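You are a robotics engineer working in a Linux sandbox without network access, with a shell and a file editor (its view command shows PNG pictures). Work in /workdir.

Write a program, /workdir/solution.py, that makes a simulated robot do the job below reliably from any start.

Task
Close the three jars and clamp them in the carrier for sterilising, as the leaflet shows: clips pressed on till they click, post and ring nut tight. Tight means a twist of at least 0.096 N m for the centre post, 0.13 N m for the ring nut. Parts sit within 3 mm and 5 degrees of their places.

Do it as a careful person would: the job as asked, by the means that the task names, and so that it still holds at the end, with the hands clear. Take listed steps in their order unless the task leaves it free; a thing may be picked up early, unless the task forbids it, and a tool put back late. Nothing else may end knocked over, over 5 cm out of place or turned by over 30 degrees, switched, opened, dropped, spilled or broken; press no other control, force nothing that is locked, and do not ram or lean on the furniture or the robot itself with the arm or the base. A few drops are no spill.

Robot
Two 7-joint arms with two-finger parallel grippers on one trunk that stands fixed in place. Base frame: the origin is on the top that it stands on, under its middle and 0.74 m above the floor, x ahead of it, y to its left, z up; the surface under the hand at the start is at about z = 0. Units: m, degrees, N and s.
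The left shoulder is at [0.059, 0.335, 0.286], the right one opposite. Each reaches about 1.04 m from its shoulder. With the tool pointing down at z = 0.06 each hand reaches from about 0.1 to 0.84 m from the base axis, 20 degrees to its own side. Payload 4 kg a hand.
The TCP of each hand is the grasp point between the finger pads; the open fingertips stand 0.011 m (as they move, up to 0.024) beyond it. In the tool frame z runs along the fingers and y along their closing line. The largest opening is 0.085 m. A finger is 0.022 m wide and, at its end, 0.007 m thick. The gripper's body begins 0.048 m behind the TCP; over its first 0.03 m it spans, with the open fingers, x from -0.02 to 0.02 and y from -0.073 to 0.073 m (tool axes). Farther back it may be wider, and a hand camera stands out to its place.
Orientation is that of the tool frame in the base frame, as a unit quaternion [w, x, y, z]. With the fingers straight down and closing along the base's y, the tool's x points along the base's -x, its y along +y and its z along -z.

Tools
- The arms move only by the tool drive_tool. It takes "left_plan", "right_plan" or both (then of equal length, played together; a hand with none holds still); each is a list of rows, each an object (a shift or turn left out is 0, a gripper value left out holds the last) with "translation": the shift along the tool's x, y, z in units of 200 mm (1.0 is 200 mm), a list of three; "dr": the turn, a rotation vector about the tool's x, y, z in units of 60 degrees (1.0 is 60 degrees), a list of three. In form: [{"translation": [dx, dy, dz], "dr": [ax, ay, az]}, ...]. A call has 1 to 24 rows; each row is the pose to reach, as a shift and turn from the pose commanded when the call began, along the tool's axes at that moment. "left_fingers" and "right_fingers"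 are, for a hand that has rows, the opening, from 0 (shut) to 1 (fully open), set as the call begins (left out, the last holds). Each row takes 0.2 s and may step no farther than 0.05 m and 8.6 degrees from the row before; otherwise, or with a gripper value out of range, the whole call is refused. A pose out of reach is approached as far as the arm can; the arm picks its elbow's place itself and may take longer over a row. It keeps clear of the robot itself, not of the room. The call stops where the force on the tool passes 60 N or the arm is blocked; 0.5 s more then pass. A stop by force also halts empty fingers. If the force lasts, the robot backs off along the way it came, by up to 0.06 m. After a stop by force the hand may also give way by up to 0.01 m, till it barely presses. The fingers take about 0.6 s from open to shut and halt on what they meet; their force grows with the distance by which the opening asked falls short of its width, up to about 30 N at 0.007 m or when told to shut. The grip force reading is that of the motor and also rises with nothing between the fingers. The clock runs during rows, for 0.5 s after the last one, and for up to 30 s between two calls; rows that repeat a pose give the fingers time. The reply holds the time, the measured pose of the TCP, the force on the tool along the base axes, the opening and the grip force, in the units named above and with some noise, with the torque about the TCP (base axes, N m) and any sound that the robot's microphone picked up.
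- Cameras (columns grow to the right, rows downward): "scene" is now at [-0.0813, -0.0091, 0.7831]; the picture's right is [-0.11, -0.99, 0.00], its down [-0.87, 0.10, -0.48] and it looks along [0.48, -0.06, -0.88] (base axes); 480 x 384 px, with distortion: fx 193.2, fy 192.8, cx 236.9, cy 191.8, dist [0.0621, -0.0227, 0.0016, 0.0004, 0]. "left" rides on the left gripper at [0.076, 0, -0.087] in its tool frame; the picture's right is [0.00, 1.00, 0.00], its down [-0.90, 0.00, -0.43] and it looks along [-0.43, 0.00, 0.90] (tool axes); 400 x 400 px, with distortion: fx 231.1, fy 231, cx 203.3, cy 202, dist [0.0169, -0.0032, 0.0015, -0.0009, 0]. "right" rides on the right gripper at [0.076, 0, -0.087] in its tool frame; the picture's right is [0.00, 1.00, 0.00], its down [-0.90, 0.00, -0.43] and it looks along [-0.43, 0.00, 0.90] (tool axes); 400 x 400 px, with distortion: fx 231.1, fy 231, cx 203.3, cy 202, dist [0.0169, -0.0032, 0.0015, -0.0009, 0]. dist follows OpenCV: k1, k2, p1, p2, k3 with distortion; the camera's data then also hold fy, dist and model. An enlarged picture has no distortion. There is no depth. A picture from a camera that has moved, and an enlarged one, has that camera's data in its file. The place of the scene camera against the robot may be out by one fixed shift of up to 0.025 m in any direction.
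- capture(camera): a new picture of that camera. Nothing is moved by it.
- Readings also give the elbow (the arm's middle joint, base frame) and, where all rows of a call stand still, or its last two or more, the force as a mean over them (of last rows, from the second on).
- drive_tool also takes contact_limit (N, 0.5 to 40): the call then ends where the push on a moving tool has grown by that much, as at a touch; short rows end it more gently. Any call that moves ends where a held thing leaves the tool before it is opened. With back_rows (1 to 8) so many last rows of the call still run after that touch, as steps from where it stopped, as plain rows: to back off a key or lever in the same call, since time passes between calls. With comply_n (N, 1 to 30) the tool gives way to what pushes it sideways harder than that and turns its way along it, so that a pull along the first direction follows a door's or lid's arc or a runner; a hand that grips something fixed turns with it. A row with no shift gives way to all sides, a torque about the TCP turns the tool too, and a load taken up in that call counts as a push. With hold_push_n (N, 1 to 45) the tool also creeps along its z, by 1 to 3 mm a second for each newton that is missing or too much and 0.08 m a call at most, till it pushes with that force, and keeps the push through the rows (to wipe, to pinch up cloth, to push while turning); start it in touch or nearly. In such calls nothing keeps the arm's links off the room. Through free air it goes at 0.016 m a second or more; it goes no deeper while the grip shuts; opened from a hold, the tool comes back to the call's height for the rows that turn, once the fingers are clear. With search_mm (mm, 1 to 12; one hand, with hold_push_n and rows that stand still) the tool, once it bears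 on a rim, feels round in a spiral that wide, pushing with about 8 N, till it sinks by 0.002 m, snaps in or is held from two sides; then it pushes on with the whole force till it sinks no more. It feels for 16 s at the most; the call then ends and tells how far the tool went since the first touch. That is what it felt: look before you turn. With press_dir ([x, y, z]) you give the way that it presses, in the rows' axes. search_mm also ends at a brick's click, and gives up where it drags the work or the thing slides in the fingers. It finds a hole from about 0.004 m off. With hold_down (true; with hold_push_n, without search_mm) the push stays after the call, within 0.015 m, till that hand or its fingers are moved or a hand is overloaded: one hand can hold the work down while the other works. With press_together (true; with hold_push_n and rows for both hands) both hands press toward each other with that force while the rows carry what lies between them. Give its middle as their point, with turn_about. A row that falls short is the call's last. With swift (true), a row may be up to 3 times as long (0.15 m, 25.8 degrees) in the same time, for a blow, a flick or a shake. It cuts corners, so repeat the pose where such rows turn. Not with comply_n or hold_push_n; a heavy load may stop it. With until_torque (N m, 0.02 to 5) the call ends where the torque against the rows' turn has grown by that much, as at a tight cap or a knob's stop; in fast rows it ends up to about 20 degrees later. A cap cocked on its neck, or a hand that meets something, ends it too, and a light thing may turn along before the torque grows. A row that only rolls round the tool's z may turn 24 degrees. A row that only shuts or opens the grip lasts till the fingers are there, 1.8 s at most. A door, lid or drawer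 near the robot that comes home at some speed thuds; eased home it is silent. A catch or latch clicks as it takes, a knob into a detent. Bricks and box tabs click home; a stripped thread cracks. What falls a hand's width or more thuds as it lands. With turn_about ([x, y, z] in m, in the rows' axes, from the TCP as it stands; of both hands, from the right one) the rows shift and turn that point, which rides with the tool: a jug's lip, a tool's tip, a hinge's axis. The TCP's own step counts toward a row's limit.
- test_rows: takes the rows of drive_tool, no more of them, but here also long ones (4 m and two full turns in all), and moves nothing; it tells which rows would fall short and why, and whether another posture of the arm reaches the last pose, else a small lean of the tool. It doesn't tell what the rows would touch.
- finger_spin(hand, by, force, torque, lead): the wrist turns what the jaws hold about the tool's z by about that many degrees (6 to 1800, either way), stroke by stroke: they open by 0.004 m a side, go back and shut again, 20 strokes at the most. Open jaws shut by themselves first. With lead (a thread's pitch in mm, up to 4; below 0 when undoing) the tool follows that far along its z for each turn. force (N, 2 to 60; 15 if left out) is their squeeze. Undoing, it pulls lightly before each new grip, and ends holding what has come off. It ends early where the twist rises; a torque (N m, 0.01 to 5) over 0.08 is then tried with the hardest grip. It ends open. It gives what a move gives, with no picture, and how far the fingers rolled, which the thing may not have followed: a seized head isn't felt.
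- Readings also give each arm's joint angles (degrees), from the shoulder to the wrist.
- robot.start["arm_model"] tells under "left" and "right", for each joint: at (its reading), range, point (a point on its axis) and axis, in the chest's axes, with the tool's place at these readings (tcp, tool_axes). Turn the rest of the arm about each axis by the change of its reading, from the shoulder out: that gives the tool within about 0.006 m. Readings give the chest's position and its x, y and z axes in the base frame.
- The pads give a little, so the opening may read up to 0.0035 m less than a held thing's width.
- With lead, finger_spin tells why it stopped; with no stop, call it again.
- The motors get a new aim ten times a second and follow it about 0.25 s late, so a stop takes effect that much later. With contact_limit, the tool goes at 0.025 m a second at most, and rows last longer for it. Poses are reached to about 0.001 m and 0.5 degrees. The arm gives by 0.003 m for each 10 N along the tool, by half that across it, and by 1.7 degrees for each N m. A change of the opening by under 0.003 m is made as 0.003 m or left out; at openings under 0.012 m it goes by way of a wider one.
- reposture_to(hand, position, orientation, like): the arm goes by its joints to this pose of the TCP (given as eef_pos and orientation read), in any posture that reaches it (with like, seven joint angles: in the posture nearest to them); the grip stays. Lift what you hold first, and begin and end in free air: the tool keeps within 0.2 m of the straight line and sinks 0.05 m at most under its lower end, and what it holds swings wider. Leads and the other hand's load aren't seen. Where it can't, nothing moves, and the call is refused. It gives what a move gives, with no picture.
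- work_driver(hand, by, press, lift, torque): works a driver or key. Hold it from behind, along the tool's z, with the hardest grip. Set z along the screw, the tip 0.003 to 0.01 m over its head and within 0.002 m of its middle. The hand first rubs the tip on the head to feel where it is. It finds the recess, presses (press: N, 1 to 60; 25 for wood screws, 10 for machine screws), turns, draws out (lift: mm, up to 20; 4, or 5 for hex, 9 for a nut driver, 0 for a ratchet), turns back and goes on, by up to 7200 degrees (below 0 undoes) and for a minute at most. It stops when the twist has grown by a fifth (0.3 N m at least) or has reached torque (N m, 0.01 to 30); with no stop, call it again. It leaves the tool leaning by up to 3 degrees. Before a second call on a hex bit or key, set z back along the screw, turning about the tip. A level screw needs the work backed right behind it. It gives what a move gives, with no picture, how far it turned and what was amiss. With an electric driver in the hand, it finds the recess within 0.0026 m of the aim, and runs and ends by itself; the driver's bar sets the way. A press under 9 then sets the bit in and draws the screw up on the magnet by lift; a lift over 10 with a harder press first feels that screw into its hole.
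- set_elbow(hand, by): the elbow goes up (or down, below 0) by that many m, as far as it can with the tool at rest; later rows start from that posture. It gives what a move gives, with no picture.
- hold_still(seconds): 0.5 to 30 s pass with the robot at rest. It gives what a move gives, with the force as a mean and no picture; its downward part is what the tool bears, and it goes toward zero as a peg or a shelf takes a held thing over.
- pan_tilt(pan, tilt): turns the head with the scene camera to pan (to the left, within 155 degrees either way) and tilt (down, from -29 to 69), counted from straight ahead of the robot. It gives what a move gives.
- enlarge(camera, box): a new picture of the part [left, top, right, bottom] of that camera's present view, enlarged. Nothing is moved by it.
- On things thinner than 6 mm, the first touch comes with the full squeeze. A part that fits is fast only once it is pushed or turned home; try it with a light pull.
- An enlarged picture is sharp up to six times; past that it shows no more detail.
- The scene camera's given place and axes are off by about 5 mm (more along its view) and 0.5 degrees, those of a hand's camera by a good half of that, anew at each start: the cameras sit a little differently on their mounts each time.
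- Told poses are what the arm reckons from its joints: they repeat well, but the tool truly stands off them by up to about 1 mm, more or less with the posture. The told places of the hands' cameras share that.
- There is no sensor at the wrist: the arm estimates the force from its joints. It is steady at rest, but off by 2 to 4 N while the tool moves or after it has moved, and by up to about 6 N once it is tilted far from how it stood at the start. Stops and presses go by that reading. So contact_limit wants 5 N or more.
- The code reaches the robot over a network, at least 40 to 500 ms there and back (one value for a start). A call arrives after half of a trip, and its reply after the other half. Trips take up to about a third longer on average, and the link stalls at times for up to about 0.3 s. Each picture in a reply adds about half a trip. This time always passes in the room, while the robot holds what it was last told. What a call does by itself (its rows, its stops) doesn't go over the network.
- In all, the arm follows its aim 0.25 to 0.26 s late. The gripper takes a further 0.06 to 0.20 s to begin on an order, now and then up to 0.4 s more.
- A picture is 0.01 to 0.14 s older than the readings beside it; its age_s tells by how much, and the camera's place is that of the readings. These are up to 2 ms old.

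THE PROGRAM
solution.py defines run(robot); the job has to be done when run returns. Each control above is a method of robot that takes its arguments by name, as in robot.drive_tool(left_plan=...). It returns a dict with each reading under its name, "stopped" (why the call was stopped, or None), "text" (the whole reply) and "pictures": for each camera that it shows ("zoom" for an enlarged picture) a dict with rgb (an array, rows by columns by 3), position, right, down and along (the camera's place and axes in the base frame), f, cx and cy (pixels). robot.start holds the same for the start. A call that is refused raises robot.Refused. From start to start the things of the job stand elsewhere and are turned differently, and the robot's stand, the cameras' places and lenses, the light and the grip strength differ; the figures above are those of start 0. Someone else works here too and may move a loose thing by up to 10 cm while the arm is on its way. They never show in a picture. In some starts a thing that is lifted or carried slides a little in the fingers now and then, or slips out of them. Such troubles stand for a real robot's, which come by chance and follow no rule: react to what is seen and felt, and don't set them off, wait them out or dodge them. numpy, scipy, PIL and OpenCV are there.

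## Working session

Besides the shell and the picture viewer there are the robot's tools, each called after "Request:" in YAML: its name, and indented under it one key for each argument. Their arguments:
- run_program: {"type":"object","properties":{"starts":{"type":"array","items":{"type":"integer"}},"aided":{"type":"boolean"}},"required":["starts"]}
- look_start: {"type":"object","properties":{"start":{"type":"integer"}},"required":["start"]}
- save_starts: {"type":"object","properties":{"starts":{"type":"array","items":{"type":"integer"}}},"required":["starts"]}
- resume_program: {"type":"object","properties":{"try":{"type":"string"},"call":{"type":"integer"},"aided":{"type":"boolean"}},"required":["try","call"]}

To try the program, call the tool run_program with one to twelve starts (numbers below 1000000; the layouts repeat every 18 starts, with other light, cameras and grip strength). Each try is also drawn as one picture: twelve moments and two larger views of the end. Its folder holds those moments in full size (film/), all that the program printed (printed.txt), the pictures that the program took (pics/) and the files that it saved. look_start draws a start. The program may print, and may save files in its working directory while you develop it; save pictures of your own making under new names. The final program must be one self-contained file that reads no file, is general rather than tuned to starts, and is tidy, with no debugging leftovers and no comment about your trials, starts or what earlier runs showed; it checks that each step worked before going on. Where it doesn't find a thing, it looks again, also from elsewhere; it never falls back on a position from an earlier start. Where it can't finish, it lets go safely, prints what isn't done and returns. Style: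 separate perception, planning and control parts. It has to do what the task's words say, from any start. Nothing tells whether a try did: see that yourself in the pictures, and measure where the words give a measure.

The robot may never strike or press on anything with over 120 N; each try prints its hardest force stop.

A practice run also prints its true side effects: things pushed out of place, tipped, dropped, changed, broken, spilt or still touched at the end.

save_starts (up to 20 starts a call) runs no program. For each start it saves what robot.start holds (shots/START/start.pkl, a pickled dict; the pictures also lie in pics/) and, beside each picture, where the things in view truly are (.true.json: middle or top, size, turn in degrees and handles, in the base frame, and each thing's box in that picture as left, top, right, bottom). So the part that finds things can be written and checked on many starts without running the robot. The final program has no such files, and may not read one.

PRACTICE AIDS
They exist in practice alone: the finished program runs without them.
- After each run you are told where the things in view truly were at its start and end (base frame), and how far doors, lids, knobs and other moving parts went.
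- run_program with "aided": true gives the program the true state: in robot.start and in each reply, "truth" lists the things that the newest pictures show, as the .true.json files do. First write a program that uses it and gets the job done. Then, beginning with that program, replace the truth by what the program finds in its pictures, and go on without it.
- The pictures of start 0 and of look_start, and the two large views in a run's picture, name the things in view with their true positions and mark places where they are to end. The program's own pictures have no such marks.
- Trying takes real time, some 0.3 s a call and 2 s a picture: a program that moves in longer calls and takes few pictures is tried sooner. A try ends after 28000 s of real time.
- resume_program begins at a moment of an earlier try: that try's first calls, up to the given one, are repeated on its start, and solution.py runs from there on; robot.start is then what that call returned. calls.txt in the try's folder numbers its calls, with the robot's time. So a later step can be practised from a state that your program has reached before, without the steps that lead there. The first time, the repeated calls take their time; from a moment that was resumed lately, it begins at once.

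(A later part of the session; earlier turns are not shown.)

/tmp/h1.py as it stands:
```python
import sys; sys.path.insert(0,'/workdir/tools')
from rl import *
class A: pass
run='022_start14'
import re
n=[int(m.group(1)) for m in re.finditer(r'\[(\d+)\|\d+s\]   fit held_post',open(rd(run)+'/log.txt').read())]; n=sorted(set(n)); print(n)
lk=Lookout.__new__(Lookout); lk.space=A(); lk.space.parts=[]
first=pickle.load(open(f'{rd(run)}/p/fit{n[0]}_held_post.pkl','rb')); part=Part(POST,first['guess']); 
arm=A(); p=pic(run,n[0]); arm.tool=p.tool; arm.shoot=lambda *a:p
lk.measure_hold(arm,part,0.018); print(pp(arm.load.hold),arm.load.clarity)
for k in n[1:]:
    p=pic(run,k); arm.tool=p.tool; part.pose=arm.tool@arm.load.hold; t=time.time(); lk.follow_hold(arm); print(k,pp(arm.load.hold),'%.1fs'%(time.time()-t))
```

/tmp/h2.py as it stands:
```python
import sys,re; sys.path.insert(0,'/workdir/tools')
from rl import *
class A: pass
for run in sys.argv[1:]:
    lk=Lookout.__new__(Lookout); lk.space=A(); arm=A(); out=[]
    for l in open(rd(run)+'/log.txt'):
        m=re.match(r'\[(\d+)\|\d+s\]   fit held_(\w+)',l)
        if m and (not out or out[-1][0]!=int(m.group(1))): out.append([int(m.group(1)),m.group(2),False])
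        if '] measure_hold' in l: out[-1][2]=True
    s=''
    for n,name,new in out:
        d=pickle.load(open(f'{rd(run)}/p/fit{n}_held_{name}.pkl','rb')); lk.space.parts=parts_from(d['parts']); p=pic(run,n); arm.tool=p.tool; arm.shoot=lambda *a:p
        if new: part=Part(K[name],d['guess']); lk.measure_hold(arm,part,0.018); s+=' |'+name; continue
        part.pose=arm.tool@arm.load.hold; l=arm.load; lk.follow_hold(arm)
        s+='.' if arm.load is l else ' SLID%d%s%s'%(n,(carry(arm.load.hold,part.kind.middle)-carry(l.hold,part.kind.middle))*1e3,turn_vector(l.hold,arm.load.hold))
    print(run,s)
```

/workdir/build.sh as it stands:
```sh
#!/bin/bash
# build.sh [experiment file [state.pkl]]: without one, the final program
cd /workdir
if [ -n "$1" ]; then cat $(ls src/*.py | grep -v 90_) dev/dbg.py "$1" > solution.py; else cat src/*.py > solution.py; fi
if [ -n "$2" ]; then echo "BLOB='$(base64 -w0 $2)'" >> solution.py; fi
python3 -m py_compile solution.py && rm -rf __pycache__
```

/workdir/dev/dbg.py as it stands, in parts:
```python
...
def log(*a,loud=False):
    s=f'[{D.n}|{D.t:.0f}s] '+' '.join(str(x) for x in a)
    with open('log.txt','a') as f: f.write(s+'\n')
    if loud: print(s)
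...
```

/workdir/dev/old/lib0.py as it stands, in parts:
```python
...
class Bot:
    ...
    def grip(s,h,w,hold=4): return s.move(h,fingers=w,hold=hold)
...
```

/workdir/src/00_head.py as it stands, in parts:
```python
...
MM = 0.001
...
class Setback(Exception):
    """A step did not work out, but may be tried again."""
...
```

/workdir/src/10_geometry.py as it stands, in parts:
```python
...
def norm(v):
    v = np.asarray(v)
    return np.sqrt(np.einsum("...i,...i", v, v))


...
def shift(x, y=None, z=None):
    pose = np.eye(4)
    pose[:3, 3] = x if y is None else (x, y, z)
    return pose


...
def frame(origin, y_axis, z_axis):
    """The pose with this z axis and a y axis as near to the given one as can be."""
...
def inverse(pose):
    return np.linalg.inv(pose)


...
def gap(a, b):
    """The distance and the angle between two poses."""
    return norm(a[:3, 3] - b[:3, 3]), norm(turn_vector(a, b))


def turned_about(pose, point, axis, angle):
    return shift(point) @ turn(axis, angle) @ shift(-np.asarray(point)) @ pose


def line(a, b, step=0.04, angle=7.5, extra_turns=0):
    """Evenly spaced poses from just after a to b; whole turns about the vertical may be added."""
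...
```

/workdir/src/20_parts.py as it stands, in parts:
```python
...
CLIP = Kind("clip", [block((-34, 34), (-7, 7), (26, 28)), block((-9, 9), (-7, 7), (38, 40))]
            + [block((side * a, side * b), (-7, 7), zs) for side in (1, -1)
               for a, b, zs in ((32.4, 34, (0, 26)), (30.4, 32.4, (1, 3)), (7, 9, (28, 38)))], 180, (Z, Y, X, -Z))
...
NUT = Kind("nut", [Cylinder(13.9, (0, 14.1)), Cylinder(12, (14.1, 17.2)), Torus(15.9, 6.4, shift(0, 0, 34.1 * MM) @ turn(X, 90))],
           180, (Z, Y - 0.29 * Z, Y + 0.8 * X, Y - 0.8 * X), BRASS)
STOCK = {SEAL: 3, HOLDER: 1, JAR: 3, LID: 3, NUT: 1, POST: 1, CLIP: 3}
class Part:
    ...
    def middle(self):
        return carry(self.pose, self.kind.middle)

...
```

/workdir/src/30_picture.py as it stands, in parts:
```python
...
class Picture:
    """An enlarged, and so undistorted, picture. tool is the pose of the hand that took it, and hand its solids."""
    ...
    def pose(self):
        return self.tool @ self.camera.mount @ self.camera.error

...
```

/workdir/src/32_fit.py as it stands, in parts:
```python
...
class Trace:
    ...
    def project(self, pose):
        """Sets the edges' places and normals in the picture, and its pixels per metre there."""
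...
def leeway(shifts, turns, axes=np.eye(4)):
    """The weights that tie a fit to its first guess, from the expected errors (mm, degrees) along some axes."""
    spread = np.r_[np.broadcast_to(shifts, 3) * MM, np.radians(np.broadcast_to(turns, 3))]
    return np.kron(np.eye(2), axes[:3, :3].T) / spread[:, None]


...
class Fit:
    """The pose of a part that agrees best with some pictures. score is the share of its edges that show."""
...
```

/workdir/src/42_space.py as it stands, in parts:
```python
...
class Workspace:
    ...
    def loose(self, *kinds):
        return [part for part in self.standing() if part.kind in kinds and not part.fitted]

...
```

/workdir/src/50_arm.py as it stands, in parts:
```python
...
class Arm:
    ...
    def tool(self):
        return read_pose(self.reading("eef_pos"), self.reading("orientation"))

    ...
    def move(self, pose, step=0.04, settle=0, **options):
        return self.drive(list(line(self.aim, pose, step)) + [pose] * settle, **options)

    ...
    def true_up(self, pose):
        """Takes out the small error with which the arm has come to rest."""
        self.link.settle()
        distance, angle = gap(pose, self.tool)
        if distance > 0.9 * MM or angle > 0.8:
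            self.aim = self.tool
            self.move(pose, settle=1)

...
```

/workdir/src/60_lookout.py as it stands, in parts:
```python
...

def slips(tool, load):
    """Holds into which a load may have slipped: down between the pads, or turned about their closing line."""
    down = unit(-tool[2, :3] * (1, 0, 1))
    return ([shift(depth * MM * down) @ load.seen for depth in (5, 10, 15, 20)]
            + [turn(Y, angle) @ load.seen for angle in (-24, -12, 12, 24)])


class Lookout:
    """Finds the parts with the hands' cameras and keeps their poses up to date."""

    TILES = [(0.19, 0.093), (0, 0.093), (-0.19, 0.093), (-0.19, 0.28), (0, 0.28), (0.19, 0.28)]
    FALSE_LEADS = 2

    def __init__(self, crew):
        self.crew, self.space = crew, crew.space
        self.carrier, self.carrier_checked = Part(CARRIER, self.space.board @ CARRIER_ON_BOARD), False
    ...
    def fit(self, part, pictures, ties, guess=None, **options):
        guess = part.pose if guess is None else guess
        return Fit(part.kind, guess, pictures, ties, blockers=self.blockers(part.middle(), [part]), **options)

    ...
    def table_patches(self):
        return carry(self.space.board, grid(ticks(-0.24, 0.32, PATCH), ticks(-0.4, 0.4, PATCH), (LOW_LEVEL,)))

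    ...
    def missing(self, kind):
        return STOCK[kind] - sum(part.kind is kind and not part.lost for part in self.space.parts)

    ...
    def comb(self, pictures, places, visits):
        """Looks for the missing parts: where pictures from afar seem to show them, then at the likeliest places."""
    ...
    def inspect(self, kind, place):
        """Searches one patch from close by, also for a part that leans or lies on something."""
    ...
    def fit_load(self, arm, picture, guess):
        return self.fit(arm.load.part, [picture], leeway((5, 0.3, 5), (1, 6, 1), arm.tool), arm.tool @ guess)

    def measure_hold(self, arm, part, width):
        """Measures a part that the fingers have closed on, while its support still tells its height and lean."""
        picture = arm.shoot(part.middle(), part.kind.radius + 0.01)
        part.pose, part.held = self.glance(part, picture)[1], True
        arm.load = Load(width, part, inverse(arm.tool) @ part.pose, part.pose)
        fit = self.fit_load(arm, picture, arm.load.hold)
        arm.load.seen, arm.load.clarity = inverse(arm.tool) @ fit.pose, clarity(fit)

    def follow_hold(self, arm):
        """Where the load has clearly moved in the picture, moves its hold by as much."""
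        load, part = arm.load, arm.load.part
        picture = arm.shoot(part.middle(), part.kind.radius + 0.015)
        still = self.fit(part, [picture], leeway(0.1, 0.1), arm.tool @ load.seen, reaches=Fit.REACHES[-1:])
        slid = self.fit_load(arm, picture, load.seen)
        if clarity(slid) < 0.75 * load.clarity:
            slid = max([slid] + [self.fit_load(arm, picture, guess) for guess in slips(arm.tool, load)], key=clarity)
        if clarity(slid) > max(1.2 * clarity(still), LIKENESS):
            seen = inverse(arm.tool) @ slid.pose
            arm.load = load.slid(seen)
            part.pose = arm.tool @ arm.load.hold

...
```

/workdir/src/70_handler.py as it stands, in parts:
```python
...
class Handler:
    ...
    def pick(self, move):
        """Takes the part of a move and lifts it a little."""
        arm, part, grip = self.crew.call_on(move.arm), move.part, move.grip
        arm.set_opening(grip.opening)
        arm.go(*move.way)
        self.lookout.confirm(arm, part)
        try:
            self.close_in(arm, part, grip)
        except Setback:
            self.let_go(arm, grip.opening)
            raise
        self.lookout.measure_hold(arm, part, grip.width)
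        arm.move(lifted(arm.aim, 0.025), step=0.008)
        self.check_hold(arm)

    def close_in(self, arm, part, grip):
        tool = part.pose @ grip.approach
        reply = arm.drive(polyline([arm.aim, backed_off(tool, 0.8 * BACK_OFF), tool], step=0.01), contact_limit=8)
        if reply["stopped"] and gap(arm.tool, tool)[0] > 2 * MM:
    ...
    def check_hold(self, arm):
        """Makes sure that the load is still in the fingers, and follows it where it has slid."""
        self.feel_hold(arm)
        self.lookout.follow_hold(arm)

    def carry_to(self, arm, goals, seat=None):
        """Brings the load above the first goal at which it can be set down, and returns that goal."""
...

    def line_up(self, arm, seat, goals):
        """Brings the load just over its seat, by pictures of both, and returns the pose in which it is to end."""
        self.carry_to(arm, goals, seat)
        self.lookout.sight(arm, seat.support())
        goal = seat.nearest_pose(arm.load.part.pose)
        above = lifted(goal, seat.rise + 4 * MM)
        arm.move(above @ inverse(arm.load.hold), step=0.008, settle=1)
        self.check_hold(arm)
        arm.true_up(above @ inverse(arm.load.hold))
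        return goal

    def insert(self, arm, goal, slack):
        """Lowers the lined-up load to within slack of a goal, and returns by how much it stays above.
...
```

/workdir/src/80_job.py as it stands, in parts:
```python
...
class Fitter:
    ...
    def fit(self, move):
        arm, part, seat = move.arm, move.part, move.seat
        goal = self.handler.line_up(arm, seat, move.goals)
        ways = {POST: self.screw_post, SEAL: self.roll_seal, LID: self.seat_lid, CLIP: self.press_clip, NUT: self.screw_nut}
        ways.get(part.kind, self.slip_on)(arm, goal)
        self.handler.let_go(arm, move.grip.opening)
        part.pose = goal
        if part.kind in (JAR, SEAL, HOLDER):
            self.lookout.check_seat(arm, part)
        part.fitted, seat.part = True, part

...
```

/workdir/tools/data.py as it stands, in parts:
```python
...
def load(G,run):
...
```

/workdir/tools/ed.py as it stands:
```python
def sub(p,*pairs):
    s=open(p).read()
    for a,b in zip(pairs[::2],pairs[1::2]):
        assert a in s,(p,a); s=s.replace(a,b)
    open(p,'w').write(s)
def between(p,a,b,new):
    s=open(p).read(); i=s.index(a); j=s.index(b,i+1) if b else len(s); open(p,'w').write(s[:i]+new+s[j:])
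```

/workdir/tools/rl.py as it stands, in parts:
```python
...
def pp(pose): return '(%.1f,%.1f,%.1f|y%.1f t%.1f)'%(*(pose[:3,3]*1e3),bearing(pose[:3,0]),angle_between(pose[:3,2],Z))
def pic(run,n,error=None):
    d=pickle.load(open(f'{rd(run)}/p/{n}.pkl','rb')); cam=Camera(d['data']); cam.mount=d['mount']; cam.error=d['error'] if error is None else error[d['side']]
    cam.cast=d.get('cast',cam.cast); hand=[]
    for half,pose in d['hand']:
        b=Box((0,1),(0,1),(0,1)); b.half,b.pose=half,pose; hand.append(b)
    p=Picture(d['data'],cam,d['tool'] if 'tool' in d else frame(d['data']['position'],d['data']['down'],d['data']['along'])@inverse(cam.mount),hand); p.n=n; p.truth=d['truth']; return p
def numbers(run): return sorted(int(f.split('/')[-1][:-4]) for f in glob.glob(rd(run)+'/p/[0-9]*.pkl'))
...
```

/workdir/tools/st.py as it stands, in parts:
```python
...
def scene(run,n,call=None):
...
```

View /workdir/v/a.png

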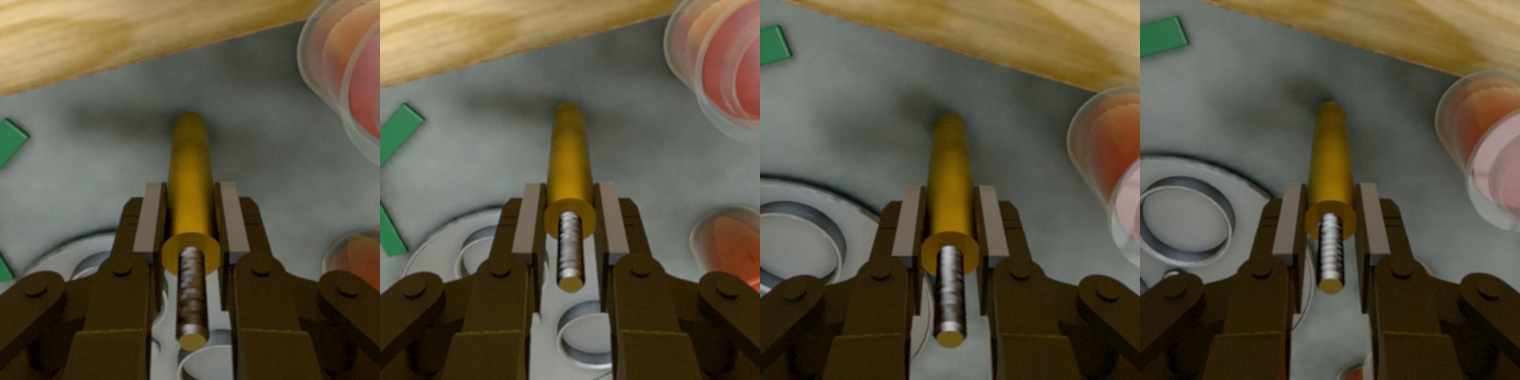

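```bash
cd /workdir && python - <<'E'
import sys; sys.path.insert(0,'/workdir/tools')
from ed import *
p='src/60_lookout.py'
between(p,'def slips(','class Lookout','''def slide_axes(tool):
    """Axes in which a load slips: y is the closing line, and z leads down between the pads."""
    return frame(tool[:3, 3], np.cross(Z, np.cross(tool[:3, 1], Z)), np.cross(tool[:3, 1], np.cross(tool[:3, 1], Z)))


def slips(tool, pose):
    """Poses into which a load may have slipped: down between the pads, or turned about their closing line."""
    return ([shift(depth * MM * slide_axes(tool)[:3, 2]) @ pose for depth in (5, 10, 15, 20)]
            + [turned_about(pose, tool[:3, 3], tool[:3, 1], angle) for angle in (-24, -12, 12, 24)])


''')
sub(p,'return frame(tool[:3, 3], np.cross(Z, np.cross(tool[:3, 1], Z)), np.cross(tool[:3, 1], np.cross(tool[:3, 1], Z)))','closing = tool[:3, 1]\n    return frame(tool[:3, 3], closing, closing[2] * closing - Z)',
'leeway((5, 0.3, 5), (1, 6, 1), arm.tool), arm.tool @ guess)','leeway((1.5, 0.3, 10), (1, 6, 1), slide_axes(arm.tool)), guess)',
'self.fit_load(arm, picture, arm.load.hold)','self.fit_load(arm, picture, part.pose)',
'''        still = self.fit(part, [picture], leeway(0.1, 0.1), arm.tool @ load.seen, reaches=Fit.REACHES[-1:])
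        slid = self.fit_load(arm, picture, load.seen)
''','''        still = self.fit(part, [picture], leeway(0.1, 0.1), arm.tool @ load.seen, reaches=Fit.REACHES[-1:])
        slid = self.fit_load(arm, picture, still.guess)
''','slips(arm.tool, load)','slips(arm.tool, still.guess)')
E
./build.sh; export OMP_NUM_THREADS=1; python /tmp/h1.py | head -5; python /tmp/h2.py 021_start11 021_start4 020_start0 & python /tmp/h2.py 021_start14 021_start9; wait; sed -n 43,50p src/10_geometry.py
```

```text
[14, 17, 20, 24, 53, 56, 107, 110, 113, 117]
(-0.9,-0.1,94.0|y164.9 t180.0) 1.1925928489623996
17 (-1.9,-0.0,113.0|y164.9 t179.9) 0.7s
20 (-1.9,-0.0,113.0|y164.9 t179.9) 0.7s
24 (-1.9,-0.0,113.0|y164.9 t179.9) 0.1s
021_start11  |post... |jar... |jar... |jar.. |jar.. |jar... |seal... |seal... |seal... |lid... |lid... |lid... |clip.. |clip... |clip. SLID657[ 0.6 -0.2 -1.8][ 1.2 -0.3 -0.1] |clip.. |clip... |clip.. |clip.. |clip... |holder... |nut.. |nut..... |nut...
021_start4  |post... |jar... |jar... |jar... |seal... |seal...
020_start0  |post. SLID163[-1.4 -0.1  2.9][-0.1  0.5  0. ]. |jar... |jar... |jar... |seal... |seal... |seal
021_start14  |post SLID283[-1.2  0.1 16.6][-0.1  0.6 -0. ] SLID286[-1.4 -0.2  2.8][-0.5  0.   0. ]. SLID319[-1.1  0.3  1.9][ 1.1  0.9 -0. ]. |post... |jar... |jar. |jar... |jar... |seal... |seal... |seal... |lid... |lid... |lid... |clip.. |clip... |clip. SLID745[-0.6  0.1  2.5][-3.5 -0.3  0.3] |clip... |clip.. |clip... |clip.. |clip... |holder... |nut.. |nut.. |nut.. |nut.. |nut.. |nut.. |nut.. |nut.. |nut.. |nut.. |nut.. |nut..
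021_start9  |post |post... |jar... |jar... |jar... |seal... |seal... |seal... |lid..... |lid... |lid... |lid... |clip. |clip.. |clip... |clip.. |clip... |clip. SLID756[0.9 0.  2.4][4.6 0.3 0. ] |clip.. |clip... |holder. SLID840[-0.3  0.1  0.8][ 0.3 -0.1 -2.4]. |nut.. |nut... SLID1005[ 0.7  0.  -0.2][-0.2 -0.1  0.2]. |nut..... |nut..... |nut..... |nut... SLID1445[ 0.7  0.1 -2. ][0.2 4.6 0. ]. |nut... SLID1595[ 3.8 -0.   1.1][-0.1 -1.  -0.1]. |nut...
def frame(origin, y_axis, z_axis):
    """The pose with this z axis and a y axis as near to the given one as can be."""
    z_axis = unit(z_axis)
    x_axis = unit(np.cross(y_axis, z_axis))
    pose = shift(origin)
    pose[:3, :3] = np.c_[x_axis, np.cross(z_axis, x_axis), z_axis]
    return pose
```

```bash
cd /workdir && python - <<'E'
import sys; sys.path.insert(0,'/workdir/tools')
from ed import *
p='src/70_handler.py'
sub(p,'''    def line_up(self, arm, seat, goals):
        """Brings the load just over its seat, by pictures of both, and returns the pose in which it is to end."""
        self.carry_to(arm, goals, seat)
''','''    def line_up(self, move):
        """Brings the load just over its seat, by pictures of both, and returns the pose in which it is to end."""
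        arm, seat = move.arm, move.seat
        self.carry_to(arm, move.goals, seat)
''','''        self.check_hold(arm)
        arm.true_up(above''','''        self.check_hold(arm)
        distance, angle = gap(inverse(arm.load.hold), move.grip.pose)
        if distance > 8 * MM or angle > 10:
            raise Setback(f"the {seat.kind.name} has slid too far in the fingers")
        arm.true_up(above''')
sub('src/80_job.py','self.handler.line_up(arm, seat, move.goals)','self.handler.line_up(move)')
E
./build.sh; export OMP_NUM_THREADS=1; cat > /tmp/i1.py <<'E'
import sys,re,resource; sys.path.insert(0,'/workdir/tools')
from st import *
import rl
run='021_start4'
crew,sp,pl,seats=scene(run,623)
lk=Lookout(crew); sp.parts.pop(); lk.carrier=sp.parts[0]
pics=[rl.pic(run,n) for n in rl.numbers(run) if 20<n<620]
pics=[Picture.__new__(Picture) if 0 else p for p in pics]
def views(arm,target,radius,height,count,yaws=None):
    def score(p):
        px=p.project(target[None])[0]; return norm(px/np.array(p.rgb.shape[1::-1])-0.5)+abs(np.log(p.rgb.shape[0]/2/p.f*norm(p.pose[:3,3]-target)/radius))
    return sorted(pics,key=score)[:count]
lk.views=views; crew.call_on=lambda a:a
print([k.name for k in STOCK if lk.missing(k)],[pp(p.pose) for p in sp.loose(CLIP)])
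gone=min(sp.loose(CLIP),key=lambda p:norm(p.middle()-(0.245,-0.412,0.017))); sp.parts.remove(gone); sp.parts.remove(sp.loose(NUT)[0])
_in=lk.inspect
def insp(kind,place): t=time.time(); _in(kind,place); print('inspect',kind.name,place*1e3,lk.missing(kind),'%.0fs'%(time.time()-t))
lk.inspect=insp
_ex=lk.examine
def ex(part): r=_ex(part); print('  examine',part.kind.name,pp(part.pose),r); return r
lk.examine=ex
tiles=[p for p in pics if p.rgb.shape[0]/2/p.f>0.35][:14]; print([p.n for p in tiles])
t=time.time(); lk.comb(tiles[-12:],lk.table_patches(),4); print([k.name for k in STOCK if lk.missing(k)],time.time()-t)
lk.inspect(CLIP,np.array([0.26,-0.40,0.008]))
E
python /tmp/i1.py 2>&1 | tail -30
```

```text
['clip'] ['(315,-345,10|y90 t0)', '(468,-357,17|y-88 t90)']
[22, 25, 28, 31, 34, 37, 41, 45, 51, 55, 58, 61, 64, 67]
  examine nut (178,-36,29|y-89 t121) True
  examine clip (315,-345,10|y90 t0) True
  examine clip (317,-344,42|y0 t90) False
  examine clip (314,-344,42|y0 t90) False
  examine clip (201,263,15|y-175 t90) False
inspect clip [ 275.1 -335.2    8. ] 1 5s
  examine clip (315,-344,11|y90 t1) False
inspect clip [ 355.1 -335.1    8. ] 1 6s
inspect clip [ 435.2 -415.     8. ] 1 3s
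  examine clip (233,-397,24|y31 t114) False
inspect clip [ 275.2 -415.2    8. ] 1 6s
['clip'] 35.31666421890259
  examine clip (233,-396,24|y31 t113) False
inspect clip [ 260. -400.    8.] 1 6s
```

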